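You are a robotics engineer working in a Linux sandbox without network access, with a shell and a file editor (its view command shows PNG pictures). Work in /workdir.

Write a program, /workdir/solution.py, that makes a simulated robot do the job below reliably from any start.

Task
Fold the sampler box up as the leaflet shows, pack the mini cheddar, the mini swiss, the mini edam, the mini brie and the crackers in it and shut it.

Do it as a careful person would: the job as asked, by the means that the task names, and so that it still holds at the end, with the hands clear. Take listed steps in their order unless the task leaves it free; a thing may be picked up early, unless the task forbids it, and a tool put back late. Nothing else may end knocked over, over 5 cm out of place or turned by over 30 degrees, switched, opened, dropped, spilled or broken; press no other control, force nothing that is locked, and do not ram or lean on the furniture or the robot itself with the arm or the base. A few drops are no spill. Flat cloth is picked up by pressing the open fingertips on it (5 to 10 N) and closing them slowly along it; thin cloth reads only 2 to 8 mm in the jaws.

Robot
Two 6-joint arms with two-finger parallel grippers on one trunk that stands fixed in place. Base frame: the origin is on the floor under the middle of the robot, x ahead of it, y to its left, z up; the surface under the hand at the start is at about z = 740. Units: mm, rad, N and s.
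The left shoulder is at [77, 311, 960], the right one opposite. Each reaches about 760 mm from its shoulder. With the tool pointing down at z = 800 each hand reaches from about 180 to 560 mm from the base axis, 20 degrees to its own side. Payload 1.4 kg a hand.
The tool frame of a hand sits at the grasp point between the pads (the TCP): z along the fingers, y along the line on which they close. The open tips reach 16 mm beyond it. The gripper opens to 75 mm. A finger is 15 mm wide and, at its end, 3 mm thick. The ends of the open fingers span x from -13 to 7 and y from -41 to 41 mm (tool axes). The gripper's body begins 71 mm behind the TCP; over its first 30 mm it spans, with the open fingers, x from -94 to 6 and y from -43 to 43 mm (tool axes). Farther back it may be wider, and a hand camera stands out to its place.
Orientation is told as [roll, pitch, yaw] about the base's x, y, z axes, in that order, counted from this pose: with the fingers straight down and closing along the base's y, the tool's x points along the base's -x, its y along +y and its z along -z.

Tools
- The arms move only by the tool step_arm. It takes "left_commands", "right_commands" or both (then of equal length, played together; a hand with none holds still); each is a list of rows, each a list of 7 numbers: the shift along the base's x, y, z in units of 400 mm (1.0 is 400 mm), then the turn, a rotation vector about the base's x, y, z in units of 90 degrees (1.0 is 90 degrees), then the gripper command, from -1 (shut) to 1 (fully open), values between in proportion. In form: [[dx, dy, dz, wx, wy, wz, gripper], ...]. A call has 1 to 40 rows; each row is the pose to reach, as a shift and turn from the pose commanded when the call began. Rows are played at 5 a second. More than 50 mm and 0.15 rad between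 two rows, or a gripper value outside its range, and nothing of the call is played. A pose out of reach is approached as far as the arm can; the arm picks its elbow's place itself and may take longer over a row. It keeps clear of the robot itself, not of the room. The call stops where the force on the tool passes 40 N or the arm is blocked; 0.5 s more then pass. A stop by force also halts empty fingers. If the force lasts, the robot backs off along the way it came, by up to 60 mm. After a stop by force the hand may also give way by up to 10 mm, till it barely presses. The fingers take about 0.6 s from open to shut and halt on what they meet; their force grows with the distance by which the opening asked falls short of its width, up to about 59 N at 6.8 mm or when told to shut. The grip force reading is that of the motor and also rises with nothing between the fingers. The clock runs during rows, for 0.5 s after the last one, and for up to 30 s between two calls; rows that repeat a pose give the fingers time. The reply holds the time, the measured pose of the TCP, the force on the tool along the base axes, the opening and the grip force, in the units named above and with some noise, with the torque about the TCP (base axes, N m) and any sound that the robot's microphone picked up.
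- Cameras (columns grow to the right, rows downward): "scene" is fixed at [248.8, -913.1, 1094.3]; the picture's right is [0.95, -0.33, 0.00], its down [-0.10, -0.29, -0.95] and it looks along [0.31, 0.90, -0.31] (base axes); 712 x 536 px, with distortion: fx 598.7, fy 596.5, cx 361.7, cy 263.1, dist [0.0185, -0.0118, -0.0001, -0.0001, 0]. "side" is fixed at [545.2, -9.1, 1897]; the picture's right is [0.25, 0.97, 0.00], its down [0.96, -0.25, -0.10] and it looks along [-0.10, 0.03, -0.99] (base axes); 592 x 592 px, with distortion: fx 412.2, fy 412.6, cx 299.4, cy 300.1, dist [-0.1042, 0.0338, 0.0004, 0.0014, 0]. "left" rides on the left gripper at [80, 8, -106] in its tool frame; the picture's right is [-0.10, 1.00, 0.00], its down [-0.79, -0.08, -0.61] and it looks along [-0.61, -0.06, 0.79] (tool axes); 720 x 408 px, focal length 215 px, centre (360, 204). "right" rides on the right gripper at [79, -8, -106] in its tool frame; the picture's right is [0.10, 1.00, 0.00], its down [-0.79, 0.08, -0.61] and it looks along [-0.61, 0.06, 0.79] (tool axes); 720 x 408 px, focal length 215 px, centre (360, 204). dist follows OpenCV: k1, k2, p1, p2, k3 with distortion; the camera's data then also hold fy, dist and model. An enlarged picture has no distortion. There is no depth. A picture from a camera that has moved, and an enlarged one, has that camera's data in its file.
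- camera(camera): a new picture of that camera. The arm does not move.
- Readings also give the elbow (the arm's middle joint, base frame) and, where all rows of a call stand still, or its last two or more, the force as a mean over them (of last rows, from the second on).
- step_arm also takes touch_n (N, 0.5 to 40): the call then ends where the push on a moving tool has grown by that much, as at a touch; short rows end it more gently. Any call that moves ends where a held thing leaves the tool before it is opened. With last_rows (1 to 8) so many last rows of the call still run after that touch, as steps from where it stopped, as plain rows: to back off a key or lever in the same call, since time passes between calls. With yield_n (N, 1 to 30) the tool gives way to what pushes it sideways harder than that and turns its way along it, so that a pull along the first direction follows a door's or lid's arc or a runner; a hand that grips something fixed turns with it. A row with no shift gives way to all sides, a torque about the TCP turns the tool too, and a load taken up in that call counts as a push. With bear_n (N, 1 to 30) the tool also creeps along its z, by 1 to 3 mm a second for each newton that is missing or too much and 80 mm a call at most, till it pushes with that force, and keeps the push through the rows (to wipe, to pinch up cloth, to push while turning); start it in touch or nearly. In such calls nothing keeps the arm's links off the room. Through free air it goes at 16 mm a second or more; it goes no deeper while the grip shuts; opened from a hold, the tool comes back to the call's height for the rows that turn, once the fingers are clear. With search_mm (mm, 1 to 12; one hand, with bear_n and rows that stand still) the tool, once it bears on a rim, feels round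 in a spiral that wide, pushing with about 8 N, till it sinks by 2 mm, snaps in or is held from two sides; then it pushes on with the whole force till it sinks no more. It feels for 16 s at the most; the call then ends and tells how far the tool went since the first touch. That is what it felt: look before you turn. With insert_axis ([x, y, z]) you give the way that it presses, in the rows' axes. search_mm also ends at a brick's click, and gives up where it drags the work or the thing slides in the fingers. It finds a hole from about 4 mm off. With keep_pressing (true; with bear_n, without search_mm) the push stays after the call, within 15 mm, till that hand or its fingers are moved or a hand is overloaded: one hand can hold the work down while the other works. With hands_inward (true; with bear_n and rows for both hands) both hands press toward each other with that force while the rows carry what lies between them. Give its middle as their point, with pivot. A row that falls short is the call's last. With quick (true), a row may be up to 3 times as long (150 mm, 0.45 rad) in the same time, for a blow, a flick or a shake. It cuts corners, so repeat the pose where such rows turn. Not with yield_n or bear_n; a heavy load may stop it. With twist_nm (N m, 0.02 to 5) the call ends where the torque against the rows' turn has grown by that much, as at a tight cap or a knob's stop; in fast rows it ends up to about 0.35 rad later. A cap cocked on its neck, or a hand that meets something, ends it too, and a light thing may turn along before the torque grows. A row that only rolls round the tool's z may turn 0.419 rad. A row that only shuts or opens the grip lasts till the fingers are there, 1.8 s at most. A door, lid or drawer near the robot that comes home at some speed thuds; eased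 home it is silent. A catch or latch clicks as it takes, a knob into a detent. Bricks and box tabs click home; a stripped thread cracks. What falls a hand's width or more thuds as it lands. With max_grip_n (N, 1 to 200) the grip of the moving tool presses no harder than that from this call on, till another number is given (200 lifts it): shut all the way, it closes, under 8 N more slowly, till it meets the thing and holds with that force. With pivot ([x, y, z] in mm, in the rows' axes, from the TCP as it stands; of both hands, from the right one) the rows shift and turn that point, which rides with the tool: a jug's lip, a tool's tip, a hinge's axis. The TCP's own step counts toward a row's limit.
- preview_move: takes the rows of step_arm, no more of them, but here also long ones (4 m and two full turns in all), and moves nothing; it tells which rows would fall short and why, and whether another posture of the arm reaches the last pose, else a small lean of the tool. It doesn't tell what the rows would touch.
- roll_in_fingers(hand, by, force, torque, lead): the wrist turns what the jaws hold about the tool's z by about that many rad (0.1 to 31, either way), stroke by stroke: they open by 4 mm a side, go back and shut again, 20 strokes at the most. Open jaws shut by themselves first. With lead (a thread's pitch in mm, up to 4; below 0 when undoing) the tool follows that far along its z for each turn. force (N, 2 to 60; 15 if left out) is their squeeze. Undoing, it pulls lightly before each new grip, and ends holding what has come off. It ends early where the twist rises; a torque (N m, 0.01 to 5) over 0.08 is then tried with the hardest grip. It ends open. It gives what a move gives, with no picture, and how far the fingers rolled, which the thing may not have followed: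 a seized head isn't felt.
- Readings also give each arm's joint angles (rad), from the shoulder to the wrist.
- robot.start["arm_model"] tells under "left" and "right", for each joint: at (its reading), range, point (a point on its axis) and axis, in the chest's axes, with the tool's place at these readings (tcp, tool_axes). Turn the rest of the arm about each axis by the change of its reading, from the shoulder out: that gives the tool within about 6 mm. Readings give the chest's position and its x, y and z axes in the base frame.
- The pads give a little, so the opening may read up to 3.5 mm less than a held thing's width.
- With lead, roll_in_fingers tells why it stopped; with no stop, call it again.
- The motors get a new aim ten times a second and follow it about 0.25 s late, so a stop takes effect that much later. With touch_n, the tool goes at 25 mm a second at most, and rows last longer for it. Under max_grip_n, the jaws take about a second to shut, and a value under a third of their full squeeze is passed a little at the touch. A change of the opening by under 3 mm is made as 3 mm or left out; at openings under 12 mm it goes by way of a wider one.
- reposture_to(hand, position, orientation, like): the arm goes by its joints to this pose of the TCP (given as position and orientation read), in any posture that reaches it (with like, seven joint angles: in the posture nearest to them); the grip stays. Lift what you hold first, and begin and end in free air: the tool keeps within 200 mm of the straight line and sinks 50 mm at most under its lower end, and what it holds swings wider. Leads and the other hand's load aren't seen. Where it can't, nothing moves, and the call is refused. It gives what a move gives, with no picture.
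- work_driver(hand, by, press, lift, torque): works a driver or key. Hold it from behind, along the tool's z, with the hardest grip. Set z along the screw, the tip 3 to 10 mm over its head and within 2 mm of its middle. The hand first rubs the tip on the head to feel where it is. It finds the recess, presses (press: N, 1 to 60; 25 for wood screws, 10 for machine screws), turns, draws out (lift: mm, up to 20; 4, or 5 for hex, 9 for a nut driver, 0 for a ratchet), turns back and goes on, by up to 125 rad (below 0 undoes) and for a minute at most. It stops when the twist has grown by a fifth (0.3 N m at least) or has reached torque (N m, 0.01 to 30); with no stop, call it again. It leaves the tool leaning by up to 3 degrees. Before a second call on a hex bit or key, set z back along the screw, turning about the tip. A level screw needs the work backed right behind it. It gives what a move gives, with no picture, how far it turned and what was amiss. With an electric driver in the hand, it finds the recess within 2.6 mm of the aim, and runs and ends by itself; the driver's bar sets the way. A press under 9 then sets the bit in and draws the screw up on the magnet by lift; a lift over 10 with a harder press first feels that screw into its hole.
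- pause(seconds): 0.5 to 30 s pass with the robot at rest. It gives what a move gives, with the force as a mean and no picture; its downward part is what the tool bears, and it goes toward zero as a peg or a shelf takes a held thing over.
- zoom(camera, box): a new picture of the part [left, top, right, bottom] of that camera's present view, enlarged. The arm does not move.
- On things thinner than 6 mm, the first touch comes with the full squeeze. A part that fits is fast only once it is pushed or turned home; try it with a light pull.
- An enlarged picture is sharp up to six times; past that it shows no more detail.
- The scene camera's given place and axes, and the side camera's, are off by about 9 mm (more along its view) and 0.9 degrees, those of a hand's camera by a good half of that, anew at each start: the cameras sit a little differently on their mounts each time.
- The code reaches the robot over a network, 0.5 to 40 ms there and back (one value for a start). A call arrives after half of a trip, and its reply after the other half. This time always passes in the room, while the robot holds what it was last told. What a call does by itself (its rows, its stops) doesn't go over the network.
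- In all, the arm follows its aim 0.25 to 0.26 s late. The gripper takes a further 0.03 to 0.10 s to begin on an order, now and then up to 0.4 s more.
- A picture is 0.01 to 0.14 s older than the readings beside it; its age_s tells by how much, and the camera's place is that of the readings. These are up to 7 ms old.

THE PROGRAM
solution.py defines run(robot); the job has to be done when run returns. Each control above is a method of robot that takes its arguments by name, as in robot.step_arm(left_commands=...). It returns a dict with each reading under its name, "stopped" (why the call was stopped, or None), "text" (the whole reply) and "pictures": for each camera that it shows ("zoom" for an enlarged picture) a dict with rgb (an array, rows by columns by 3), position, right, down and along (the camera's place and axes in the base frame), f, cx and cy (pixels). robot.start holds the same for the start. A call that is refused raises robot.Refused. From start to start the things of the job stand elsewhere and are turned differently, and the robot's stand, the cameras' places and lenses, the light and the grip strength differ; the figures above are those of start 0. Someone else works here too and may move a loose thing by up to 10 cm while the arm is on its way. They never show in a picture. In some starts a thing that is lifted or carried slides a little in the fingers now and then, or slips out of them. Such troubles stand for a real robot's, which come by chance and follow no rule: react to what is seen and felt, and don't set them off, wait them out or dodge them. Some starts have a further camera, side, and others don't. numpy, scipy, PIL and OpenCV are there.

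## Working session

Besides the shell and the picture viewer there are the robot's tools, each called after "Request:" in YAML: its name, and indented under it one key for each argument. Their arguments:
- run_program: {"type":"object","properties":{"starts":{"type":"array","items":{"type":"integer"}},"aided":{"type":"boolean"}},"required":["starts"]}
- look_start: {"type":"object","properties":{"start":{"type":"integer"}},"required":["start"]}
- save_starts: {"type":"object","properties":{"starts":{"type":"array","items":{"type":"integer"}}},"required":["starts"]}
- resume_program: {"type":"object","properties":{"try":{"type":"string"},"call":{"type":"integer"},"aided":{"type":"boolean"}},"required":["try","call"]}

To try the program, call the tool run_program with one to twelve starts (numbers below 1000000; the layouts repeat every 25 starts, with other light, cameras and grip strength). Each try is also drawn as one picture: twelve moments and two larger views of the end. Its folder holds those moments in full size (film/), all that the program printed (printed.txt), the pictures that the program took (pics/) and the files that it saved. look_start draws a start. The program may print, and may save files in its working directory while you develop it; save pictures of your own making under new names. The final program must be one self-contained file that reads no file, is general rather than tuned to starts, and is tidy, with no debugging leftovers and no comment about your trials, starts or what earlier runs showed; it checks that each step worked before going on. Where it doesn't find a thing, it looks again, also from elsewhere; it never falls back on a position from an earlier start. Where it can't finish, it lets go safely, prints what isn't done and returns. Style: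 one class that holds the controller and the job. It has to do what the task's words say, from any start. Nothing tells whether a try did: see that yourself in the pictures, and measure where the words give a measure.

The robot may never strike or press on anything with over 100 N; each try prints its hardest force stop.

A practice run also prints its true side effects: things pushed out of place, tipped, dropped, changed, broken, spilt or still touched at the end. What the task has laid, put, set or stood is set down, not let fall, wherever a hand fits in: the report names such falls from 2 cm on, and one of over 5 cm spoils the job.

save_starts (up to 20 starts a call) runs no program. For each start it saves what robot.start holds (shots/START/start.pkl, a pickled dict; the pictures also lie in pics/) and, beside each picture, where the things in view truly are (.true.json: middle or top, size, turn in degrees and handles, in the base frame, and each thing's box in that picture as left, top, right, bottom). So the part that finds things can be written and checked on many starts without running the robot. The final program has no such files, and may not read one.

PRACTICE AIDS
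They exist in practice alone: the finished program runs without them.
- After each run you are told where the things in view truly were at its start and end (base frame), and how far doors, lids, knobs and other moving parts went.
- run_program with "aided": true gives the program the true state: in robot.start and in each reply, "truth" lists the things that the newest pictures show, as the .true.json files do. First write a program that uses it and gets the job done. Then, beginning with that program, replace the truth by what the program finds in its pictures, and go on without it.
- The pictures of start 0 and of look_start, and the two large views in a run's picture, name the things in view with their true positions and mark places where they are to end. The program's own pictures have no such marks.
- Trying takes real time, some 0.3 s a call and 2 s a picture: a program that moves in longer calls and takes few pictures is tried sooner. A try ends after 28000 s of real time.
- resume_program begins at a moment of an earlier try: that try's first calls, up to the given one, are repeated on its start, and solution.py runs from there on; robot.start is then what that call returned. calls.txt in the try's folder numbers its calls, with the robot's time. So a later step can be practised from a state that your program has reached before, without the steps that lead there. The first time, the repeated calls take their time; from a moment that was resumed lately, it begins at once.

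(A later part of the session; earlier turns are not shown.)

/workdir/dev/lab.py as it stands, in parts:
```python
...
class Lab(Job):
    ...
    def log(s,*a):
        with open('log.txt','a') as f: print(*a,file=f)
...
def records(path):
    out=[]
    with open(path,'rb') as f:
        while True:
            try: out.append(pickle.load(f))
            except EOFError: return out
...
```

```bash
cd /workdir && cat dev/lab.py dev/build.py dev/sm.py dev/ob.py dev/mv.py dev/gp.py dev/ck.py
```

```text
import os,sys
os.environ.setdefault('OMP_NUM_THREADS','1'); os.environ.setdefault('OPENBLAS_NUM_THREADS','1')
sys.path.insert(0,os.environ.get('SRC','/workdir/src'))
from job import *
import pickle,time,glob,traceback
cv2.setNumThreads(1)
np.set_printoptions(precision=1,suppress=True,linewidth=220)
TRUE={'front wall':'front','wall top':'top','inner wall':'inner','back wall':'back','lid':'lid','lid flap':'flap',
 'right side':'side+','left side':'side-','right front ear':'front ear+','left front ear':'front ear-','right back ear':'back ear+','left back ear':'back ear-','right lid wing':'wing+','left lid wing':'wing-'}
SH={n:n.replace('front ear','fe').replace('back ear','be').replace('side','s').replace('wing','w') for n in CREASES}
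def fa(a): return ' '.join(f'{SH[n]}={v:.0f}' for n,v in a.items() if abs(v)>2.5)
def fp(p): return f'({p[0]:.0f},{p[1]:.0f},{np.degrees(p[2])%360:.0f})'
def fs(o): return f"{o.hand[0]}{o.margin:.1f} "+','.join(f"{k[:3]}={np.round(v).astype(int)}".replace(' ','_') for k,v in o.pick.items())
def brief(t): return re.sub(r'stopped in |the |hand is |force on the tool passed its limit at | hand|arm was |[;(] ?(the readings|the comm|hand on).*','',t)[:60]
class Lab(Job):
    aided=True; stop_after=None; rich=True; overlean=2
    def __init__(s,robot,state=None):
        s.clicked=False; s.seen=None; s.told={}; s.truth={}; s.calls=0; s.shots=[]; s.notes=[]; s.cpu=0
        if state:
            s.__dict__.update(pickle.load(open(state,'rb'))); s.robot=robot
            if 'left_position' in robot.start: s.reply=robot.start
        else: super().__init__(robot)
    def log(s,*a):
        with open('log.txt','a') as f: print(*a,file=f)
    def call(s,name,**a):
        try: r=super().call(name,**a)
        finally: s.calls+=1
        for t in r.get('truth') or []: s.truth[t['name'].replace('sampler box ','')]=t
        for l in r['text'].split('\n'):
            if 'heard' in l: s.notes.append(f'[{s.calls} {l[:40]}]')
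        if r.get('stopped'): s.notes.append(f"[{s.calls} STOP {brief(r['stopped'])}]")
        if name=='preview_move' and 'short' in r['text']: s.notes.append(f"[{s.calls} {r['text'][:170]}]")
        if name=='step_arm':
            with open('moves.pkl','ab') as f: pickle.dump(dict(n=s.calls,t=r['time_s'],place=s.place,**{h:dict(cmd=s.command[h].copy(),q=s.read_joints(h),F=np.array(r[h+'_contact_force']),T=np.array(r[h+'_torque']),pose=s.pose(h),grip=r[h+'_finger_force'],gap=s.gap(h),push=s.pushes[h].copy(),trim=s.trim[h].copy()) for h in HANDS}),f)
        return r
    def look(s,name,points=None,margin=12):
        pic,pose=super().look(name,points,margin)
        s.shots.append(dict(n=s.calls,cam=name,zoom=points is not None,pose=pose,gains=s.gains.get(name,1.),meta={k:v for k,v in pic.items() if k!='rgb'})); return pic,pose
    def save(s):
        pickle.dump({k:v for k,v in s.__dict__.items() if k not in('robot','stop_after','rich','aided','around','watch','names','cams','chunk','span')},open(f'state{s.calls}.pkl','wb'))
    def mine(s,t):
        R,d,a=s.bias; return np.r_[R@np.array(t['centre'][:2])+d,rad(t['yaw'])+a]
    def true_state(s):
        T=s.truth; box=s.mine(T['sampler box']) if 'sampler box' in T else None
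        return box,{TRUE[n]:t['now'] for n,t in T.items() if n in TRUE and 'now' in t},{n.split()[-1]:s.mine(t) for n,t in T.items() if n.split()[-1] in ITEMS and 'goal' not in n}
    def record(s,kind,**more):
        with open('obs.pkl','ab') as f: pickle.dump(dict(kind=kind,shots=s.shots,place=s.place,angles=dict(s.angles),items=dict(s.items),truth=s.true_state() if s.truth else None,raw=s.truth,
            balls=[arm_balls(s.arms[h],s.joints(h)) for h in HANDS],hands=[hand_balls(*s.pose(h),s.gap(h)) for h in HANDS],table=s.table,furniture=s.furniture,**more),f)
    def survey(s):
        super().survey(); s.log('survey t=%.0f'%s.reply['time_s'],fp(s.place),'errors',len(s.errors),s.errors.max().round(1),'table',s.table[0,0])
        if s.truth:
            T=s.truth['sampler box']; a=wrapped(s.place[2]-rad(T['yaw'])); R=turn(UP*a)[:2,:2]; s.bias=(R,s.place[:2]-R@np.array(T['centre'][:2]),a)
    def find_box(s):
        s.shots=[]; s.truth={}; guess=(s.place,dict(s.angles)); super().find_box()
        s.record('observe',guess=guess); moved=s.place-guess[0]; moved[2]=np.degrees(wrapped(moved[2]))
        news={n:v for n,v in s.angles.items() if abs(v-s.told.get(n,0))>4}; s.told.update(news); wrong=[]
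        if s.truth:
            box,a,_=s.true_state(); mine={**s.angles,'inner':s.angles['inner']+s.angles['top']}
            if 'inner' in a: a['inner']=a['inner']+a['top'] if 'top' in a else mine['inner']
            wrong=[f'TRUE {SH[n]}={v:.0f}' for n,v in a.items() if n!='top' and abs(v-mine[n])>6]
            if box is not None and norm(box[:2]-s.place[:2])>3: wrong.append('TRUE '+fp(box))
        s.log('   ->',*([fp(s.place),'off',moved] if np.abs(moved).max()>2.5 else []),*[f'{SH[n]}={v:.0f}' for n,v in news.items()],*wrong,*s.notes); s.notes=[]
    def find_goods(s):
        s.shots=[]; s.truth={}; old=dict(s.items); super().find_goods(); out=[]
        s.record('goods',old=old)
        if len(s.shots)>2: out.append(f'{len(s.shots)} views')
        out+=[f'{n} lost' for n in ITEMS if n not in s.items]+[f'{n} off {norm(p[:2]-old[n][:2]):.0f}' for n,p in s.items.items() if n in old and norm(p[:2]-old[n][:2])>7]
        if s.truth:
            for n,p in s.true_state()[2].items():
                k=len(ITEMS[n].turns); e=s.items.get(n,p)-p; e[2]=np.degrees(wrapped(k*e[2])/k)
                if norm(e[:2])>6 or abs(e[2])>9: out.append(f'WRONG {n} {e}')
            out+=[f"{n} tilt {t['tilt']}" for n,t in s.truth.items() if t.get('tilt',0)>2.5 and n not in TRUE]
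        if out: s.log('     goods:',*out)
    def confirm(s,h,tip,item=None):
        s.shots=[]; s.truth={}; p0,R0=s.pose(h); q=s.joints(h)
        try: super().confirm(h,tip,item)
        finally:
            p,R=s.pose(h); d=p+R@R0.T@(tip-p0)-tip; s.record('confirm',item=item,h=h,tip=tip,q=q,stand=s.stands[h],d=d,spin=turn_of(R@R0.T))
            if norm(d)>3.5: s.notes.append(f'[fix {h[0]} {d.round()}]'.replace('.',''))
    def follow(s,strokes,*a,**k):
        super().follow(strokes,*a,**k); h=next(iter(strokes))
        if sys._getframe(1).f_code.co_name=='lift' and len(strokes[h])>5: s.notes.append(f'nip{s.overlean}:{s.gap(h):.0f}')
    def approach(s,stroke):
        try: super().approach(stroke)
        finally:
            m=norm(s.miss(stroke.hand,stroke.keys[1]))
            if m>3: s.notes.append(f'[settle {m:.0f}]')
    def way_to(s,h,goal,gap):
        w=super().way_to(h,goal,gap)
        if s.tightest<-6: s.notes.append(f'[{s.calls} tight {h[0]} {s.tightest:.0f}]')
        return w
    def attempt(s,label,plan,action,*a,**k):
        s.log(f'@{s.mark} t={s.reply["time_s"]:.0f} {label} {plan.score:.1f}',' | '.join(fs(o) for o in plan.strokes))
        super().attempt(label,plan,action,*a,**k)
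    def retreat(s):
        s.log('   SETBACK',s.calls,brief(str(sys.exc_info()[1])),'/'.join(f.name for f in traceback.extract_tb(sys.exc_info()[2]) if f.name not in('loop','work','advance','attempt')),*s.notes); s.notes=[]
        p,R=s.pose(s.working); pts=p+110*np.vstack([np.eye(3),-np.eye(3)])*[1,1,.6]
        if not isinstance(sys.exc_info()[1],Moved) and p[2]<TABLE+200: cv2.imwrite(f'sb{s.calls}.jpg',np.vstack([np.hstack([cv2.resize(s.look(n,None if n in HANDS else pts)[0]['rgb'],(600,400)) for n in row]) for row in (s.fixed,HANDS)]).clip(0,255).astype(np.uint8)[...,::-1])
        super().retreat()
    def work(s):
        s.mark=s.calls; s.overlean=int(np.random.default_rng(s.calls).choice([0,2,4])); s.save()
        if s.stop_after and s.stop_after(s): return False
        return super().work()
    def go(s):
        try:
            if s.place is None: s.survey()
            s.loop()
        except Exception as e: s.log('END',traceback.format_exc()[-700:] if not isinstance(e,(Stuck,Setback)) else repr(e))
        s.log('end t=%.0f calls=%d cpu=%.0f mb=%.0f'%(s.reply['time_s'],s.calls,time.process_time(),__import__('resource').getrusage(0).ru_maxrss/1e3))
def resume(robot,cls=Lab):
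    st=robot.start; S=os.getcwd().split('_')[-1]
    if 'arm_model' in st and st.get('time_s',1)<.01: return cls(robot)
    for f in sorted(glob.glob(f'/workdir/runs/*_{S}/state*.pkl'),key=os.path.getmtime)[::-1]:
        d=pickle.load(open(f,'rb')); r=d['reply']
        if 'mounts' in d and 'fixed' in d and isinstance(d['fixed'],list) and -.1<st['time_s']-r['time_s']<1.5 and ('left_position' not in st or np.abs(np.r_[r['left_position'],r['right_position']]-np.r_[st['left_position'],st['right_position']]).max()<1.5):
            return cls(robot,f)
    raise SystemExit('no state')
def offline(path,cls=Lab):
    class R: pass
    r=R(); r.start={}; return cls(r,path)
def records(path):
    out=[]
    with open(path,'rb') as f:
        while True:
            try: out.append(pickle.load(f))
            except EOFError: return out
class Watch(Lab):
    """Pictures and truth after each follow() of the named methods."""
    watch=(); chunk=2; cams=('scene',); around=None; names=None
    def peek(s,tag,k=None,h=None):
        s.truth={}
        c=s.around(s) if s.around else s.spot('base',0,0); pts=c+s.span*np.vstack([np.eye(3),-np.eye(3)])*[1,1,.5]
        for name in s.cams: pic,_=s.look(name,pts); cv2.imwrite(f'w{s.calls:04d}_{name}.png',pic['rgb'][...,::-1])
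        s.look('side',pts)
        box,a,_=s.true_state(); A=frame_at(s.place)[0]; m=s.miss(h,k)@A if k else ''
        d='' if box is None else np.r_[((box-s.place)*LEVEL)@A[:,:2],np.degrees(wrapped(box[2]-s.place[2]))]
        s.log('    ',s.calls,tag,fa({n:v for n,v in a.items() if s.names is None or n in s.names}),'box',d,'miss',m,'F',np.array(s.reply[h+'_contact_force'])@A,'gap %.1f/%.0f'%(s.gap(h),s.reply[h+'_finger_force']),*s.notes); s.notes=[]
    span=130
    def follow(s,strokes,hold=0,*a,**o):
        names=[f.name for f in traceback.extract_stack()]
        if names[-2] not in s.watch: return super().follow(strokes,hold,*a,**o)
        n=max(map(len,strokes.values()))
        for i in range(0,n,s.chunk):
            part={h:k[i:i+s.chunk] or k[-1:] for h,k in strokes.items()}; h=next(iter(part))
            try: super().follow(part,hold*(i+s.chunk>=n),*a,**o)
            finally: s.peek('want '+fa({n:float(np.squeeze(v)) for n,v in part[h][-1].angles.items()})+' |',part[h][-1],h)
"""Merge src/ into one file: python dev/build.py [target]"""
import re,sys
HEAD='''"""Fold the sampler box, pack the goods in it and shut it.

The program looks before each step: it fits a model of the creased card to the pictures, picks the next step that the
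leaflet allows, plans it as strokes of the fingertips, plays them, and looks again to see what came of it.
Lengths are in mm, forces in N, crease angles in degrees and all other angles in rad unless named otherwise.
"""
'''
top,body=[],[]
for name in 'geometry vision rig planner strokes sight job'.split():
    s=open(f'/workdir/src/{name}.py').read()
    s=re.sub(r'^from \w+ import \*\n','',s,flags=re.M)
    parts=re.split(r'^class (?:Rig|Planner|Strokes|Sight|Job)\b.*:\n',s,flags=re.M)
    if parts[0].strip():
        if name=='strokes': top.append('# ------------------------------------------------------------------ the folds\n\n'+parts[0].strip('\n'))
        elif name=='job': top[-1]+='\n'+parts[0].strip('\n')
        else: top.append(parts[0].strip('\n'))
    body+=[p.strip('\n') for p in parts[1:]]
s=HEAD+'\n\n\n'.join(top)+'\n\n\nclass SamplerBoxJob:\n    """The controller of both arms, and the job."""\n\n'+'\n\n'.join(body)+'\n\n\ndef run(robot):\n    SamplerBoxJob(robot).run()\n'
s=re.sub(r'^ *self\.tightest = .*\n','',s,flags=re.M).replace('self.errors = errors','errors')
compile(s,'solution','exec')
open(sys.argv[1] if len(sys.argv)>1 else '/workdir/solution.py','w').write(s); print(s.count('\n'),'lines')
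"""Compact log: steps that went without trouble are left out. python sm.py RUN [start...] [-from N]"""
import sys,glob,re
a=sys.argv[1:]; since=0
if '-from' in a: i=a.index('-from'); since=int(a[i+1]); a=a[:i]
for d in sorted(glob.glob(f'/workdir/runs/{a[0]}_*'),key=lambda d:int(d.split('start')[-1])):
    if a[1:] and d.split('start')[-1] not in a[1:]: continue
    print('==',d.split('/')[-1]); B=re.split(r'\n(?=@|END|end )',open(d+'/log.txt').read().strip()); lab=lambda b:(re.match(r'@\d+ t=\d+ (.*?) -?(\d+\.\d|inf)',b) or [0,b])[1]
    L=[lab(b) for b in B]; last=None
    for i,b in enumerate(B):
        n=re.match(r'@(\d+)',b)
        if n and int(n[1])<since: continue
        b=re.sub(r' ?\[(settle [0-6]|fix [^]]*\]|\d+ heard[^]]*|\d+ STOP row \d+ \(\w+\): held thing left tool)\]|\n +goods: \d views(?=\n|$)','',b)
        again=L[i] in L[i+1:] and not L[i].startswith(('make way','move'))
        if again or re.search('SETBACK|WRONG|lost|TRUE|tilt|STOP|tight|^END|^end|settle|inf',b):
            k=re.sub(r'@\d+ t=\d+','',b)
            if k!=last: print(' '.join(l.strip()[:230] for l in b.split('\n')[:5]).replace('  ',' '))
            last=k
"""python ob.py RUN n [cams] : the pictures of the first observation after call n"""
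from data import *
run,n=sys.argv[1],int(sys.argv[2]); cams=sys.argv[3].split(',') if len(sys.argv)>3 else ['scene','side','left','right']
r=next(r for r in dataset(run) if r['kind']=='observe' and r['shots'][0]['n']>n)
sheet([pic(s)['rgb'] for s in r['shots'][-4:] if s['cam'] in cams],2,640)
import sys; sys.path.insert(0,'/workdir/dev')
from lab import *
run,h,a,b=sys.argv[1],sys.argv[2],int(sys.argv[3]),int(sys.argv[4])
d=sorted(glob.glob(f'/workdir/runs/{run}*'),key=len)[0]
c=offline(sorted(glob.glob(d+'/state*.pkl'),key=os.path.getmtime)[-1])
for m in records(d+'/moves.pkl'):
    if a<=m['n']<=b:
        A,o=frame_at(m['place']); x=m[h]; arm=c.arms[h]; q=x['q']+arm.offset+FLEX_PER_NM*gravity_torque(arm,x['q'])
        p,R=x['pose'] if 'pose' in x else forward(arm,q)[:2]; tips=[(p+R@[0,s*x['gap']/2,15]-o)@A for s in (1,-1)]
        i=lambda v:','.join('%.0f'%u for u in v); print(m['n'],*map(i,tips),'z',i(100*R[:,2]@A),'F',i(x['F']@A),'push',i(x['push'][:3]@A),'trim',i(10*np.degrees(x['trim'])),'gap %.0f'%x['gap'])
import sys; sys.path.insert(0,'/workdir/dev')
from lab import *
run,h,a,b=sys.argv[1],sys.argv[2],int(sys.argv[3]),int(sys.argv[4])
for m in records(f'/workdir/runs/{run}/moves.pkl'):
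    if a<=m['n']<=b:
        x=m[h]; p,R=x['pose']; print(m['n'],'t %.1f'%m['t'],p+15*R[:,2]-TABLE*UP,'z',R[:,2]*100,'F',x['F'],'gap %.1f grip %.1f'%(x['gap'],x['grip']))
from lab import *
for d in sorted(glob.glob(f'/workdir/runs/{sys.argv[1]}_*')):
    L=[(int(m[1]),m[2]) for m in re.finditer(r'^@(\d+) t=\d+ (.*)$',open(d+'/log.txt').read(),re.M)]; M=records(d+'/moves.pkl')
    for (a,l),(b,_) in zip(L,L[1:]+[(9999,0)]):
        if sys.argv[2] in l and 'inf' not in l:
            h={'l':'left','r':'right'}[l.split()[4][0]]; X=[m[h] for m in M if a<m['n']<=b]; G=[x for x in X if x['grip']>1.5]
            print(d[-7:],a,l.split()[0],re.findall(r'gri=\S+',l)[:1],'gap',[round(x['gap'],1) for x in G[:1]+G[-1:]],'grip',[round(x['grip'],1) for x in G[:3]],'max',max([x['grip'] for x in G],default=0),'Fz',max(x['F'][2] for x in X),'tip z',np.round([(x['pose'][0]+15*x['pose'][1][:,2])[2]-TABLE for x in G[:1]+G[-1:]]))
```

```bash
cd /workdir/dev && cat > /tmp/h.py <<'E'
from lab import *
for d in sorted(glob.glob('/workdir/runs/093_*')):
    L=[(int(m[1]),m[2]) for m in re.finditer(r'^@(\d+) t=\d+ (.*)$',open(d+'/log.txt').read(),re.M)]
    R=[r for r in records(d+'/obs.pkl') if r['kind']=='observe']
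    for a,l in L:
        if l.startswith(('roll','press')):
            r=next((r for r in R if r['shots'][0]['n']>a+8),None)
            if r: 
                T=r['truth'][1] if r['truth'] else {}
                print(d[-7:],a,l[:70],'| seen',[round(r['angles'][n]) for n in ROLLED],'true',[T.get(n) for n in ROLLED])
    print([l for l in re.findall(r'\[\d+ [^]]*heard[^]]*\]',open(d+'/log.txt').read())])
E
PYTHONPATH=. python /tmp/h.py; grep -n "press the tabs" -A2 /workdir/runs/093_start11/log.txt | cut -c1-220
```

```text
48:@1160 t=874 press the tabs home 4.5 l2.9 alo=0,fli=1,ske=0
49-   ->
50:@1195 t=898 press the tabs home 4.2 l4.9 alo=40,fli=-1,ske=0
51-   -> [settle 3]
52:@1228 t=920 press the tabs home 3.8 l3.9 alo=-40,fli=1,ske=-12
53-   ->
54-@1261 t=944 lift the wing- 1.9 r2.4 alo=312,fli=1,pit=0Traceback (most recent call last):
  File "/tmp/h.py", line 1, in <module>
    from lab import *
  File "/workdir/dev/lab.py", line 4, in <module>
    from job import *
  File "/workdir/src/job.py", line 1, in <module>
    from sight import *
  File "/workdir/src/sight.py", line 1, in <module>
    from strokes import *
  File "/workdir/src/strokes.py", line 1, in <module>
    from planner import *
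  File "/workdir/src/planner.py", line 1, in <module>
    from rig import *
  File "/workdir/src/rig.py", line 1, in <module>
    from vision import *
  File "/workdir/src/vision.py", line 1, in <module>
    from geometry import *
  File "/workdir/src/geometry.py", line 8, in <module>
    import cv2
ModuleNotFoundError: No module named 'cv2'
```

```bash
cd /workdir/dev && echo $PYTHONPATH; cp /tmp/h.py t_h.py && python t_h.py
```

```text
[]
[]
start11 1060 roll the front wall 3.5 l2.0 alo=0,fli=1,lea=45,pit=0 | r1.5 spo=[_0_6 | seen [89, 80, 100] true [89.8, 69.7, 108.5]
start11 1160 press the tabs home 4.5 l2.9 alo=0,fli=1,ske=0 | seen [89, 79, 99] true [89.7, 70.0, 107.9]
start11 1195 press the tabs home 4.2 l4.9 alo=40,fli=-1,ske=0 | seen [89, 79, 99] true [89.7, 70.1, 107.5]
start11 1228 press the tabs home 3.8 l3.9 alo=-40,fli=1,ske=-12 | seen [89, 79, 99] true [89.7, 70.1, 107.1]
start11 1355 roll the front wall 2.8 l4.5 alo=25,fli=1,lea=40,pit=0 | r3.6 spo=[25_ | seen [53, 56, 54] true [51.9, 48.2, 64.1]
start11 1423 roll the front wall 2.5 l5.7 alo=-25,fli=1,lea=45,pit=15 | r3.7 spo=[- | seen [90, 76, 95] true [89.8, 69.6, 108.6]
start11 1540 roll the front wall 1.5 l2.2 alo=-25,fli=1,lea=35,pit=0 | r1.2 spo=[_0 | seen [89, 80, 100] true [89.8, 69.6, 108.6]
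start11 1721 roll the front wall 1.1 l2.5 alo=50,fli=1,lea=40,pit=15 | r1.3 spo=[25 | seen [51, 56, 58] true [52.0, 49.0, 64.6]
start11 1789 roll the front wall 0.9 l1.7 alo=25,fli=1,lea=45,pit=30 | r1.8 spo=[_0 | seen [51, 56, 55] true [52.0, 47.8, 64.7]
[]
start16 1225 roll the front wall 3.6 l2.3 alo=0,fli=1,lea=45,pit=0 | r3.3 spo=[25_6 | seen [89, 76, 96] true [89.7, 75.9, 103.1]
start16 1309 press the tabs home 4.5 l2.7 alo=0,fli=1,ske=0 | seen [89, 80, 100] true [89.5, 80.6, 98.5]
['[1328 heard: click, click]']
start17 1382 roll the front wall 3.5 r2.1 alo=0,fli=-1,lea=45,pit=0 | l1.3 spo=[_0_ | seen [90, 79, 99] true [89.6, 76.8, 102.2]
start17 1466 press the tabs home 4.5 r2.8 alo=0,fli=1,ske=0 | seen [90, 79, 99] true [89.5, 81.0, 98.2]
['[1485 heard: click, click]', '[2085 heard: crack]']
_start2 1189 roll the front wall 3.6 l2.3 alo=0,fli=1,lea=45,pit=0 | r4.0 spo=[25_6 | seen [89, 78, 98] true [89.6, 80.0, 99.1]
_start2 1277 press the tabs home 4.5 l4.5 alo=0,fli=-1,ske=0 | seen [89, 78, 98] true [89.5, 82.3, 96.9]
['[197 heard: crack]', '[1298 heard: click, click]']
start22 982 roll the front wall 3.5 l2.3 alo=25,fli=1,lea=45,pit=0 | r3.3 spo=[25_ | seen [89, 79, 99] true [89.6, 76.3, 102.7]
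start22 1072 press the tabs home 4.5 l3.0 alo=0,fli=1,ske=0 | seen [89, 79, 99] true [89.5, 80.9, 98.2]
['[1093 heard: click, click]']
_start3 1079 roll the front wall 3.5 l2.4 alo=25,fli=1,lea=45,pit=0 | r3.3 spo=[25_ | seen [89, 79, 99] true [89.6, 78.4, 100.6]
_start3 1174 press the tabs home 4.5 l2.9 alo=0,fli=1,ske=0 | seen [89, 79, 99] true [89.5, 82.0, 97.2]
['[1197 heard: click, click]']
_start5 1152 roll the front wall 3.6 l1.6 alo=0,fli=1,lea=45,pit=0 | r1.7 spo=[_0_6 | seen [52, 52, 22] true [52.0, 52.6, 19.1]
_start5 1228 roll the front wall 2.9 l3.1 alo=25,fli=1,lea=40,pit=0 | r2.8 spo=[25_ | seen [89, 80, 101] true [89.6, 75.8, 103.1]
_start5 1312 press the tabs home 4.4 l3.0 alo=0,fli=1,ske=0 | seen [89, 80, 100] true [89.5, 80.8, 98.3]
['[1335 heard: click, click]']
_start9 1046 roll the front wall 3.6 l2.3 alo=0,fli=1,lea=45,pit=0 | r3.2 spo=[25_6 | seen [89, 80, 100] true [89.6, 78.0, 101.0]
_start9 1132 press the tabs home 4.5 l2.5 alo=0,fli=1,ske=0 | seen [90, 79, 99] true [89.5, 81.2, 97.9]
['[1155 heard: click, click]', '[1799 heard: thud]', '[2037 heard: thud]']
```

```bash
cd /workdir/dev && for r in "093_start11 left 1125 1150" "093_start9 left 1100 1122" "093_start16 left 1280 1300"; do echo $r; python mv.py $r | cut -c1-130; python gp.py $r | awk '{print $1,$(NF-2),$NF}' | tr '\n' ';'; echo; done; sed -n 30,47p ../runs/093_start11/log.txt | cut -c1-200
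```

```text
093_start11 left 1125 1150
1126 -3,-103,26 -3,-63,26 z -2,0,-100 F 1,-2,-1 push 0,2,-6 trim -3,-16,-8,-6,3,-1 gap 39
1128 -2,-104,22 -2,-67,22 z -1,0,-100 F 0,-1,5 push -0,3,-7 trim -3,-17,-16,3,3,-1 gap 37
1130 -2,-101,24 -2,-64,24 z 0,-0,-100 F 5,-3,5 push -0,3,-7 trim -5,-12,-16,-2,3,-1 gap 37
1132 -3,-104,19 -3,-73,19 z -1,1,-100 F -1,-0,2 push -0,3,-5 trim -5,-14,-8,-16,2,-1 gap 30
1134 -3,-102,18 -3,-71,18 z -1,1,-100 F 1,-1,-0 push -0,3,-5 trim -5,-14,-8,-16,2,-1 gap 30
1136 -4,-102,16 -4,-71,16 z -1,2,-100 F -0,-2,6 push -0,3,-5 trim -5,-14,-8,-16,2,-1 gap 30
1138 -4,-100,12 -4,-70,12 z -2,1,-100 F 2,-3,7 push -0,3,-5 trim -4,-6,-6,-26,9,2 gap 30
1140 -5,-103,14 -5,-84,15 z -1,3,-100 F -0,-2,1 push -0,3,2 trim -2,-1,-8,-27,11,1 gap 19
1142 -3,-101,10 -3,-83,10 z -1,1,-100 F -1,-3,7 push -0,3,2 trim -1,3,-5,-27,20,-1 gap 18
1144 -4,-105,12 -4,-97,12 z -1,-1,-100 F -0,1,5 push 0,0,0 trim 0,0,0,0,0,0 gap 8
1146 -5,-101,11 -5,-92,11 z -2,0,-100 F -3,1,7 push 0,0,0 trim 0,0,0,0,0,0 gap 9
1148 -6,-101,9 -6,-92,8 z -2,-0,-100 F -0,1,16 push 0,0,-12 trim 0,0,0,0,0,0 gap 9
1150 -6,-101,13 -6,-92,13 z -2,0,-100 F -3,1,7 push 0,0,0 trim 0,0,0,0,0,0 gap 9
1126 39.1 2.0;1128 36.8 3.5;1130 36.8 2.5;1132 30.4 2.6;1134 30.4 2.9;1136 30.4 2.5;1138 30.4 2.5;1140 19.1 28.4;1142 18.0 13.1;1144 8.4 59.0;1146 9.0 19.2;1148 9.0 18.8;1150 9.0 19.0;
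093_start9 left 1100 1122
1100 -3,-102,27 -3,-63,27 z -1,1,-100 F -0,0,7 push -0,3,-7 trim -5,-8,-7,0,13,-2 gap 39
1102 -4,-102,16 -4,-67,16 z -2,-0,-100 F -0,-0,7 push -0,3,-7 trim -5,-6,-5,-4,15,-2 gap 35
1104 -5,-102,15 -5,-81,16 z -1,4,-100 F 0,-0,-0 push -0,3,0 trim -5,-4,-7,-2,11,-2 gap 22
1106 -5,-101,13 -5,-79,14 z -1,4,-100 F -1,0,-0 push -0,3,0 trim -5,-4,-7,-2,11,-2 gap 22
1108 -5,-99,13 -5,-78,13 z -1,4,-100 F -0,-1,4 push -0,3,0 trim -5,-4,-7,-2,11,-2 gap 22
1110 -4,-100,13 -4,-78,13 z -2,-0,-100 F -1,-3,8 push -0,3,0 trim -1,-2,-3,-5,28,2 gap 22
1112 -5,-102,13 -5,-85,13 z -1,-0,-100 F 1,-2,8 push -0,3,2 trim -1,4,-0,-6,27,3 gap 17
1114 -5,-102,13 -5,-85,13 z -1,1,-100 F 0,-2,6 push -0,3,2 trim -5,7,5,-9,22,-2 gap 17
1116 -5,-102,14 -5,-93,14 z -1,-0,-100 F 1,0,2 push 0,0,0 trim 0,0,0,0,0,0 gap 9
1122 -5,-103,13 -5,-95,13 z -1,-0,-100 F -2,2,4 push 0,0,0 trim 0,0,0,0,0,0 gap 9
1100 38.8 1.1;1102 35.2 1.7;1104 21.8 3.4;1106 21.8 3.2;1108 21.8 3.3;1110 22.4 6.3;1112 17.2 9.2;1114 16.8 7.5;1116 8.8 27.6;1122 8.8 27.7;
093_start16 left 1280 1300
1281 -5,-105,11 -6,-88,12 z -2,1,-100 F -0,-1,-0 push -0,3,2 trim -5,-1,-6,3,15,-3 gap 16
1283 -5,-103,10 -5,-87,10 z -1,1,-100 F -0,0,-0 push -0,3,2 trim -5,-1,-6,3,15,-3 gap 16
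1285 -5,-106,10 -5,-83,10 z -1,1,-100 F 0,0,-0 push -0,3,2 trim -5,-1,-6,3,15,-3 gap 23
1287 -5,-106,10 -5,-83,10 z -1,1,-100 F 0,-0,0 push -0,3,2 trim -5,-1,-6,3,15,-3 gap 23
1289 -6,-101,11 -6,-85,12 z -2,2,-100 F -2,0,-0 push -0,3,2 trim -5,-1,-6,3,15,-3 gap 16
1291 -3,-99,9 -3,-83,9 z -1,1,-100 F -2,-1,1 push -0,3,2 trim -5,2,-5,8,17,-3 gap 16
1293 -4,-105,10 -4,-96,10 z -2,-1,-100 F -3,2,4 push 0,0,0 trim 0,0,0,0,0,0 gap 8
1295 -3,-100,10 -3,-92,10 z -1,0,-100 F -3,1,5 push 0,0,0 trim 0,0,0,0,0,0 gap 9
1297 -4,-101,7 -4,-93,7 z -2,0,-100 F -1,-0,15 push 0,0,-12 trim 0,0,0,0,0,0 gap 9
1299 -3,-101,12 -3,-92,12 z -1,0,-100 F -0,1,2 push 0,0,0 trim 0,0,0,0,0,0 gap 9
1281 16.1 0.1;1283 16.1 0.0;1285 23.1 0.1;1287 23.1 0.2;1289 16.1 0.1;1291 16.4 0.4;1293 8.4 57.2;1295 8.8 17.7;1297 8.8 17.9;1299 8.8 17.7;
@729 t=564 make way to lift the inner wall 4.8 l3.8 alo=40,fli=-1,pit=0
   -> (446,113,180) off [-0.5  3.2 -0.4]
@766 t=589 lift the inner wall 2.8 l1.4 alo=0,fli=1,pit=30
   -> inner=10 nip4:53 nip4:48
@807 t=622 make way to lift the inner wall 4.6 r4.2 alo=40,fli=1,pit=15
   ->
@842 t=649 make way to lift the inner wall 4.2 l3.6 alo=0,fli=-1,pit=15
   -> inner=6
@875 t=674 lift the inner wall 2.0 l0.7 alo=22,fli=1,pit=15
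   -> (429,72,190) off [-2.5  4.5  0.1] inner=12 [settle 4] nip4:50 nip4:47
@918 t=707 make way to raise the front wall 4.8 l3.6 alo=40,fli=-1,pit=0
   ->
@953 t=732 raise the front wall 3.8 l3.0 alo=15,fli=1,lea=35,pit=0 | r3.6 spo=[25_40],hea=192,pit=30
   -> front=36 inner=19
@1005 t=773 crease the wall's top 3.8 l2.3 alo=15,fli=1,pit=15
   -> (427,101,179) off [ 1.5 -9.5 -0.8] front=27 inner=12 top=50
@1060 t=805 roll the front wall 3.5 l2.0 alo=0,fli=1,lea=45,pit=0 | r1.5 spo=[_0_60],hea=48,pit=0
   -> front=89 inner=100 s+=88 top=80 [1120 STOP row 2 (left): held thing left tool] [1132 STOP row 2 (left): held thing left tool]
```

```bash
cd /workdir/dev && sed -n 186,203p ../runs/093_start2/calls.txt | cut -c1-200; python gp.py 093_start2 left 180 215; python gp.py 093_start2 right 180 215 | head -12; grep -n "crackers" ../runs/093_start2/log.txt | head; sed -n 2076,2090p ../runs/093_start17/calls.txt | cut -c1-200; grep -n "crackers" ../runs/093_start17/log.txt | head;  python gp.py 093_start17 left 2070 2095;  python gp.py 093_start17 right 2070 2095; python ck.py 093 crackers
```

```text
186 166.7 s step_arm
187 166.7 s preview_move
188 167.7 s step_arm
189 167.7 s preview_move
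190 168.7 s step_arm
191 168.7 s preview_move
192 170.1 s step_arm
193 170.2 s preview_move
194 171.9 s step_arm
195 172.9 s pause
196 173.0 s preview_move
197 174.3 s step_arm
198 174.3 s preview_move
199 176.7 s step_arm
200 176.7 s preview_move
201 177.8 s step_arm
202 177.9 s preview_move
203 178.8 s step_arm
181 t 164.5 [292.8 383.2 269.4] z [ 49.7 -26.8 -82.6] F [ 0.3  0.1 -1.8] gap 49.4 grip 0.0
184 t 165.7 [292.6 383.1 269.5] z [ 49.7 -26.9 -82.5] F [ 1.1 -0.7 -0.1] gap 49.4 grip 0.1
186 t 166.7 [292.6 383.1 269.6] z [ 49.7 -26.9 -82.5] F [ 0.2 -1.2 -0.7] gap 49.4 grip 0.1
188 t 167.7 [292.6 383.2 269.7] z [ 49.7 -26.8 -82.5] F [ 0.3 -0.8 -0.6] gap 49.4 grip 0.0
190 t 168.7 [292.7 383.2 269.8] z [ 49.7 -26.8 -82.5] F [ 0.5  0.2 -1. ] gap 49.4 grip 0.1
192 t 170.1 [292.8 383.2 270.1] z [ 49.8 -26.8 -82.5] F [ 0.2 -0.8 -0.9] gap 49.4 grip 0.2
194 t 171.9 [292.8 383.3 270.3] z [ 49.8 -26.8 -82.5] F [ 0.  -1.1 -0.6] gap 49.4 grip 0.0
197 t 174.3 [292.9 383.4 270.6] z [ 49.8 -26.7 -82.5] F [-0.1 -0.6 -1.4] gap 49.4 grip 0.1
199 t 176.7 [292.9 383.5 270.7] z [ 49.8 -26.6 -82.5] F [ 0.6 -0.3 -1.6] gap 49.4 grip 0.1
201 t 177.8 [292.9 383.5 270.7] z [ 49.9 -26.6 -82.5] F [ 0.2 -1.2 -0.9] gap 49.4 grip 0.1
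203 t 178.8 [292.9 383.5 270.8] z [ 49.9 -26.6 -82.5] F [ 0.4 -1.3 -1.1] gap 49.4 grip 0.0
205 t 179.8 [293.  383.7 271. ] z [ 50.  -26.6 -82.4] F [-0.2 -0.6 -0.9] gap 49.4 grip 0.2
207 t 180.8 [293.  383.7 271.1] z [ 50.  -26.6 -82.4] F [ 1.3 -0.4 -1.5] gap 49.4 grip 0.0
209 t 181.7 [293.  383.8 271.2] z [ 50.  -26.6 -82.4] F [ 0.3 -0.6 -1.1] gap 49.4 grip 0.1
211 t 183.1 [293.1 383.8 271.3] z [ 50.  -26.6 -82.4] F [-0.8 -0.8  0.2] gap 49.4 grip 0.0
213 t 184.5 [293.1 383.8 271.4] z [ 50.  -26.6 -82.4] F [-0.1 -0.2 -1.1] gap 49.4 grip 0.2
215 t 185.8 [293.2 383.8 271.4] z [ 50.1 -26.6 -82.4] F [ 0.  -1.2 -1.3] gap 49.4 grip 0.0
181 t 164.5 [ 398.  -290.4   46.9] z [  0.1  -4.9 -99.9] F [-2.6  0.2  0.3] gap 65.0 grip 0.0
184 t 165.7 [ 385.7 -307.1   29.3] z [  -1.    -0.2 -100. ] F [-0.1  0.3  0.5] gap 65.0 grip 0.0
186 t 166.7 [ 399.1 -307.4   34.9] z [   2.1    0.5 -100. ] F [-2.5  0.6  1.1] gap 65.0 grip 0.0
188 t 167.7 [ 384.1 -306.7   30.7] z [  -1.6    0.1 -100. ] F [ 2.2  0.  -0.4] gap 65.0 grip 0.1
190 t 168.7 [ 391.  -304.9   33.5] z [   0.2   -0.  -100. ] F [ 0.  -0.8 -1.6] gap 65.0 grip 0.0
192 t 170.1 [ 391.4 -307.     3.7] z [   1.    -0.2 -100. ] F [-0.6 -0.8  0.9] gap 65.0 grip 0.1
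194 t 171.9 [ 392.5 -306.7    5.5] z [   0.1    0.1 -100. ] F [-1.   0.2  0.9] gap 41.3 grip 2.8
197 t 174.3 [ 391.6 -306.    71.1] z [   0.6    0.  -100. ] F [-1.2 -0.7 -1.4] gap 37.4 grip 6.9
199 t 176.7 [ 388.8 -471.2   61.2] z [  -1.2    0.3 -100. ] F [-2.9  1.1  0.6] gap 37.4 grip 6.3
201 t 177.8 [ 393.  -457.    28.3] z [  -0.2    0.3 -100. ] F [ 0.4 -0.4  0.9] gap 37.4 grip 6.4
203 t 178.8 [ 398.  -458.5   34.8] z [   0.6   -0.1 -100. ] F [-0.3 -0.4 -1.6] gap 37.4 grip 6.8
205 t 179.8 [ 391.9 -457.6   32.7] z [  -0.4    0.2 -100. ] F [ 3.3 -0.7 -0.8] gap 37.4 grip 6.8
7:@173 t=159 move the crackers 4.4 r5.5 pla=[_392_-305____1],gri=[1_0] | r5.0 pla=[_395_-456____1],gri=[1_0]
2076 1715.9 s preview_move
2077 1716.8 s step_arm
2078 1716.9 s preview_move
2079 1717.8 s step_arm
2080 1717.9 s preview_move
2081 1719.2 s step_arm
2082 1719.3 s preview_move
2083 1721.0 s step_arm
2084 1721.0 s preview_move
2085 1722.9 s step_arm
2086 1723.0 s preview_move
2087 1727.3 s step_arm
2088 1727.4 s preview_move
2089 1728.3 s step_arm
2090 1728.4 s preview_move
94:@2060 t=1706 pack the crackers 3.8 r3.0 pla=[_629_-408__-38],gri=[_1_28] | r1.4 pla=[357_-68___0],gri=[_1_28]
2071 t 1713.9 [288.3 387.3 268.7] z [ 49.7 -25.8 -82.9] F [ 0.9 -0.6  1.6] gap 74.9 grip 0.0
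2073 t 1714.9 [288.3 387.3 268.6] z [ 49.6 -25.8 -82.9] F [ 0.4  0.9 -0.3] gap 74.9 grip 0.0
2075 t 1715.9 [288.3 387.3 268.6] z [ 49.6 -25.8 -82.9] F [ 1.1 -0.3  0.5] gap 74.9 grip 0.1
2077 t 1716.8 [288.1 387.4 268.6] z [ 49.7 -25.8 -82.9] F [0.3 0.3 0. ] gap 74.9 grip 0.1
2079 t 1717.8 [288.1 387.4 268.5] z [ 49.7 -25.8 -82.9] F [0.9 0.2 0. ] gap 74.9 grip 0.1
2081 t 1719.2 [288.1 387.4 268.5] z [ 49.7 -25.8 -82.9] F [0.2 0.8 1. ] gap 74.9 grip 0.0
2083 t 1721.0 [288.  387.4 268.5] z [ 49.6 -25.8 -82.9] F [0.8 0.7 1.1] gap 74.9 grip 0.1
2085 t 1722.9 [287.9 387.5 268.4] z [ 49.6 -25.8 -82.9] F [ 0.5 -1.3  0.5] gap 74.9 grip 0.0
2087 t 1727.3 [287.8 387.5 268.3] z [ 49.6 -25.8 -82.9] F [ 0.5  0.3 -0.1] gap 74.9 grip 0.1
2089 t 1728.3 [287.8 387.5 268.2] z [ 49.6 -25.8 -82.9] F [ 0.7  0.1 -0.2] gap 74.9 grip 0.0
2091 t 1729.5 [287.9 387.5 268.4] z [ 49.6 -25.8 -82.9] F [ 0.5 -0.6  0. ] gap 74.9 grip 0.1
2093 t 1730.5 [287.9 387.5 268.4] z [ 49.6 -25.8 -82.9] F [ 0.5 -0.1 -0.3] gap 74.9 grip 0.1
2095 t 1731.5 [287.9 387.5 268.4] z [ 49.6 -25.8 -82.9] F [0.6 0.8 0.2] gap 74.9 grip 0.1
2071 t 1713.9 [ 631.1 -410.7   33.4] z [ 47.7   1.5 -87.9] F [0.  0.2 0.8] gap 66.0 grip 0.0
2073 t 1714.9 [ 631.6 -407.7   34.8] z [ 47.3   1.5 -88.1] F [-4.   1.4  0.3] gap 66.0 grip 0.0
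2075 t 1715.9 [ 630.9 -407.4   30.8] z [ 46.6   1.7 -88.5] F [-5.4  1.5  0.3] gap 66.0 grip 0.1
2077 t 1716.8 [ 632.1 -407.3   32.8] z [ 47.2   1.6 -88.1] F [ 3.5 -0.8 -1. ] gap 66.0 grip 0.0
2079 t 1717.8 [ 631.7 -407.2   30.8] z [ 47.1   1.7 -88.2] F [ 4.7 -0.7 -0.9] gap 66.0 grip 0.1
2081 t 1719.2 [ 630.9 -407.5    2.4] z [ 47.2   1.7 -88.2] F [0.5 0.2 0.9] gap 66.0 grip 0.1
2083 t 1721.0 [ 630.5 -407.2    4.5] z [ 46.6   1.8 -88.5] F [-2.5  0.3  0.5] gap 41.5 grip 3.2
2085 t 1722.9 [ 630.2 -407.6   71. ] z [ 46.7   1.8 -88.4] F [-0.5 -0.4 -1.2] gap 37.7 grip 5.6
2087 t 1727.3 [321.3 -68.2  78.6] z [ 46.7  -1.2 -88.4] F [2.1 1.7 0.3] gap 37.7 grip 5.9
2089 t 1728.3 [356.5 -70.2  58.5] z [ 45.7  -1.  -88.9] F [ 0.2 -0.4  0. ] gap 37.7 grip 5.9
2091 t 1729.5 [361.9 -65.6  34.8] z [ 47.8   0.6 -87.8] F [ 0.5 -1.   0.6] gap 37.7 grip 5.6
2093 t 1730.5 [361.3 -66.4  36.4] z [ 47.6   0.4 -88. ] F [ 0.6 -0.4  1. ] gap 37.7 grip 5.1
2095 t 1731.5 [361.6 -66.3  36.3] z [ 47.7   0.5 -87.9] F [ 0.3 -0.5  0.6] gap 37.7 grip 5.8
_start1 198 move ['gri=[1_0]'] gap [41.6, 40.9] grip [3.7, 6.1, 6.3] max 6.7 Fz 1.5 tip z [6. 4.]
start16 2092 fetch [] gap [] grip [] max 0 Fz 1.6 tip z []
start16 2117 fetch [] gap [] grip [] max 0 Fz 1.7 tip z []
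start16 2138 pack ['gri=[1_0]'] gap [41.6, 40.2] grip [3.0, 6.5, 6.3] max 6.8 Fz 1.8 tip z [2. 2.]
start17 2060 pack ['gri=[_1_28]'] gap [41.5, 37.9] grip [3.2, 5.6, 5.9] max 6.6 Fz 10.9 tip z [ 5. 16.]
_start2 173 move ['gri=[1_0]'] gap [41.3, 37.4] grip [2.8, 6.9, 6.3] max 6.9 Fz 1.6 tip z [6. 4.]
start22 1790 pack ['gri=[1_0]'] gap [38.6, 38.6] grip [6.8, 7.0, 6.8] max 7.2 Fz 3.6 tip z [73.  9.]
_start3 2033 pack ['gri=[-1_28]'] gap [41.5, 40.0] grip [3.4, 9.3, 9.9] max 9.9 Fz 3.3 tip z [6. 6.]
_start5 1897 move ['gri=[-1_47]'] gap [40.6, 40.6] grip [7.2, 7.5, 7.3] max 7.6 Fz 4.2 tip z [76.  5.]
_start5 1943 pack ['gri=[_1_15]'] gap [42.2, 41.6] grip [7.4, 5.6, 5.9] max 7.4 Fz 1.5 tip z [6. 7.]
_start9 1684 pack ['gri=[-1_28]'] gap [41.4, 40.8] grip [3.3, 6.1, 6.1] max 6.5 Fz 7.3 tip z [ 5. 11.]
```

```bash
cd /workdir/runs && grep -n -B3 -m2 "no room" 093_start0/log.txt | cut -c1-520; echo; grep -n -B6 -m2 "no room" 093_start1/log.txt | cut -c1-520; echo; grep -n -B1 "STOP" 093_start5/log.txt | grep -v "left tool" | cut -c1-330 | head -20; cat ../dev/t_guard2.py | head -40; ls ../dev
```

```text
15-@323 t=284 fold the side- 1.7 l1.8 alo=-40,fli=1,ske=0,lea=5,pit=30 | r2.8 spo=[20_70],hea=24,pit=0
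16-   -> s-=80 fe-=-34 be-=-36
17-@405 t=342 fold the front ear- 2.7 l0.9 lea=10,pit=-15,fli=-1,ske=0 | r0.9 spo=[__50_-115],hea=96,pit=30
18:   SETBACK 458 arm has no room for its move fold_ear/finish/withdraw/follow/follow/play [458 right hand would fall short: row 1, 2, 3, 4, 5 (row 1: the arm would meet the robot's body; short by 31.0 mm and 0.087 rad; another posture of the arm reaches the last po]
19:   SETBACK 463 arm has no room for its move observe/stand_by/travel/play [459 right hand would fall short: row 1, 2, 3, 4 (row 1: the arm would meet the robot's body; short by 38.0 mm and 0.105 rad; another posture of the arm reaches the last pose)] [460 right hand would fall short: row 1, 2, 3, 4, 5, 6, 7, 8, 9, 10, 11, 12, 13, 14, 15, 16, 17, 18, 19, 20, 21, 22, 23, 24, 25, 26, 27, 28, 29, 30 (row 1: the arm would meet ] [461 right hand would fall short: row 1, 2, 3, 4 (row 1: the arm would meet the robot's bo

30-@578 t=525 fold the side- 1.4 l2.1 alo=-40,fli=-1,ske=0,lea=5,pit=-15 | r1.0 spo=[55_35],hea=24,pit=-15
31-   -> (398,74,180) off [-5.5 -1.5  1. ] s-=78 fe-=-10 be-=-8
32-@644 t=580 make way to fold the front ear- 4.8 r3.0 alo=40,fli=1,pit=0
33-   ->
34-@677 t=607 fold the front ear- 3.0 l1.0 lea=10,pit=-15,fli=-1,ske=0 | r2.3 spo=[__50_-115],hea=72,pit=30
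35-   SETBACK 691 box has moved fold_ear/begin/arrive/confirm/confirm
36:   SETBACK 705 arm has no room for its move observe/stand_by/travel/play [695 STOP row 8 (right): blocked ] [696 left hand would fall short: row 3, 4, 5, 6, 7, 8, 9, 10, 11, 12, 13, 14, 15, 16, 17, 18, 19, 20, 21 (row 3: joint 3, 4 at its end (1 is at the shoulder); short by 17.0 mm] [699 right hand would fall short: row 7 (row 7: the arm would meet the other arm; short by 5.0 mm and 0.0 rad; no clear posture reaches the last pose from here; it does with t] [703 STOP row 2 (left): blocked] [704 left hand would f
37:   SETBACK 717 arm has no room for its move observe/stand_by/travel/play [714 left hand would fall short: row 2, 3 (row 2: joint 4 at its end (1 is at the shoulder); short by 10.0 mm and 0.087 rad; another posture of the arm reaches the last pose)] [715 left hand would fall short: row 1, 2 (row 1: joint 4 at its end (1 is at the shoulder); short by 7.0 mm and 0.017 rad; another posture of the arm reaches the last pose)] [716 left hand would fall short: row 2, 3, 4 (row 2: joint 4 at its end (1 is at the shoulder

3-@64 t=68 lift the side+ 2.7 l1.9 alo=-80,fli=-1,pit=0
4:   -> (434,52,189) off [-4.   1.   0.5] s+=15 [settle 5] nip2:55 [99 STOP row 7 (left): blocked ] nip2:50
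--
9-@224 t=194 lift the side- 1.7 l1.4 alo=-80,fli=-1,pit=0
10:   -> (396,31,182) off [-6.  -0.5  1.6] [249 STOP row 5 (left): blocked ] nip4:28 [257 STOP row 6 (left): blocked ] nip4:0 [265 STOP row 7 (left): blocked ] nip4:0 [273 STOP row 7 (left): blocked ] nip4:0
--
23-@637 t=532 fold the back ear+ 1.8 r1.2 lea=10,pit=15,fli=1,ske=-15 | l1.2 spo=[__0_-20],hea=72,pit=0
24:   SETBACK 648 row 8 (left): 40 N  fold_ear/begin/follow/follow/play [648 STOP row 8 (left): 40 N ]
--
26-@658 t=550 fold the back ear+ 1.5 l0.8 lea=20,pit=30,fli=-1,ske=0 | r0.8 spo=[-50_115],hea=0,pit=-15
27:   SETBACK 671 row 9 (right): 75 N  fold_ear/begin/follow/follow/play [671 STOP row 9 (right): 75 N ]
--
55-@1228 t=983 roll the front wall 2.9 l3.1 alo=25,fli=1,lea=40,pit=0 | r2.8 spo=[25_60],hea=168,pit=30
--
83-@1976 t=1557 pack the edam 4.2 l5.3 pla=[411_474___0],gri=[_1_15] | l1.8 pla=[441__69___6],gri=[_1_15]
84:   SETBACK 1997 row 6 (left): 40 N  pack/carry/follow/follow/play [1997 STOP row 6 (left): 40 N ]
from exp import *
A,ok,bad,body=pickle.load(open('guard2.pkl','rb'))
body=[b for b in body if 'body' in b[1][2]]
def balls(h,q):
    p,R,pts,ax=forward(A[h],q); T=lambda *v:p+R@np.array(v,float)
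    L=lambda a,b,n:[a+(b-a)*u for u in np.linspace(0,1,n)]
    g={'upper':L(pts[:,1],pts[:,2],8)[2:],'fore':L(pts[:,2],pts[:,3],8),'wrist':L(pts[:,3],pts[:,4],3),'motor':L(pts[:,4],T(-45,0,-100),3),
     'body':[T(x,y,-88) for x in (-74,-14) for y in (-23,23)],'tip':[T(0,y,z) for y in (-20,20) for z in (8,-20,-50)],'cam':[T(80,8 if h=='left' else -8,-112)],'stalk':[T(20,0,-130),T(50,0,-125)]}
    return {k:np.stack(v,1) for k,v in g.items()}
def boxd(P,lo,hi):
    d=np.maximum(lo-P,P-hi); return (np.linalg.norm(np.maximum(d,0),axis=-1)+np.minimum(d.max(-1),0)).min(1)
names=list(balls('left',ok[:1,:6]))
Bo=[balls('left',ok[:,:6]),balls('right',ok[:,6:])]
Bb=[balls(e[1],(q[:6] if e[1]=='left' else q[6:])[None]) for q,e in body]; Bb={k:np.concatenate([b[k] for b in Bb]) for k in names}; sh=np.array([e[3] for q,e in body])
def cl(B,x): return np.array([boxd(B[k],np.array([-200,-400,x[1]]),np.array([x[0],400,x[2]]))-r for k,r in list(zip(names,x[3:]))[1:]])
x0=np.r_[150,870,905,35,55,55,55,40,30,35,30]
def res(x): 
    o=np.minimum(cl(Bo[0],x).min(0),cl(Bo[1],x).min(0)); b=cl(Bb,x).min(0)
    return np.r_[np.minimum(o,0),np.maximum(b,0),(b+sh*.5)*.5,(x-x0)*.5]
o=least_squares(res,x0,loss='soft_l1',f_scale=3); print(names,o.x); b=cl(Bb,o.x); print(np.sort(b.min(0))[-12:],np.bincount(b.argmin(0))); print(np.sort(np.minimum(cl(Bo[0],o.x).min(0),cl(Bo[1],o.x).min(0)))[:12])
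im=np.full((600,1500,3),255,np.uint8)
col=dict(wrist=(0,160,0),motor=(200,0,0),body=(0,0,0),tip=(0,160,220),cam=(200,0,200))
for j,(a,b) in enumerate(((0,80),(80,160),(160,400))):
    for x in range(50,300,50): cv2.line(im,(j*500+2*(x-50),0),(j*500+2*(x-50),600),(220,220,220)); cv2.putText(im,str(x),(j*500+2*(x-50),590),0,.4,(0,0,0))
    for z in range(750,1050,50): cv2.line(im,(j*500,2*(1040-z)),(j*500+500,2*(1040-z)),(220,220,220)); cv2.putText(im,str(z),(j*500,2*(1040-z)),0,.4,(0,0,0))
    for B in Bo:
        for k in col:
            for p in B[k].reshape(-1,3):
                if a<=abs(p[1])<b and p[0]<295: cv2.circle(im,(int(j*500+2*(p[0]-50)),int(2*(1040-p[2]))),2,col[k],-1)
cv2.imwrite('m.png',im)
__pycache__
band.py
build.py
cf.py
cf2.py
ck.py
core.py
crop.py
d2.py
d3.py
data.py
dry.py
ed.py
el.py
el2.py
el3.py
el4.py
errmodel.py
errmodel2.py
exp.py
f2.py
f3.py
f4.py
feas.py
feas.txt
furn.pkl
geo.py
gp.py
guard2.pkl
handfit.py
hf.py
hf11.pkl
hf4.pkl
hf7.pkl
ident.py
itm.pkl
itm0.py
itm1.py
itm2.py
itm3.py
itm4.py
jc.py
job.py
lab.py
lay.py
lib.py
ll.sh
m.png
m2.png
mem.py
model.py
montage.py
mv.py
ob.py
ov.py
pack.py
par.sh
park.py
pic.py
plan.py
rect.png
rect.py
sm.py
t1.py
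t2.py
t3.py
t4.py
t5.py
t6.py
t7.py
t8.py
t_cal.py
t_core.py
t_edge.py
t_g4.py
t_guard.py
t_guard2.py
t_guard3.py
t_h.py
t_plan.py
t_tips.py
tb.py
tips.py
tk.py
tl.py
truths.py
vision.py
why.py
```

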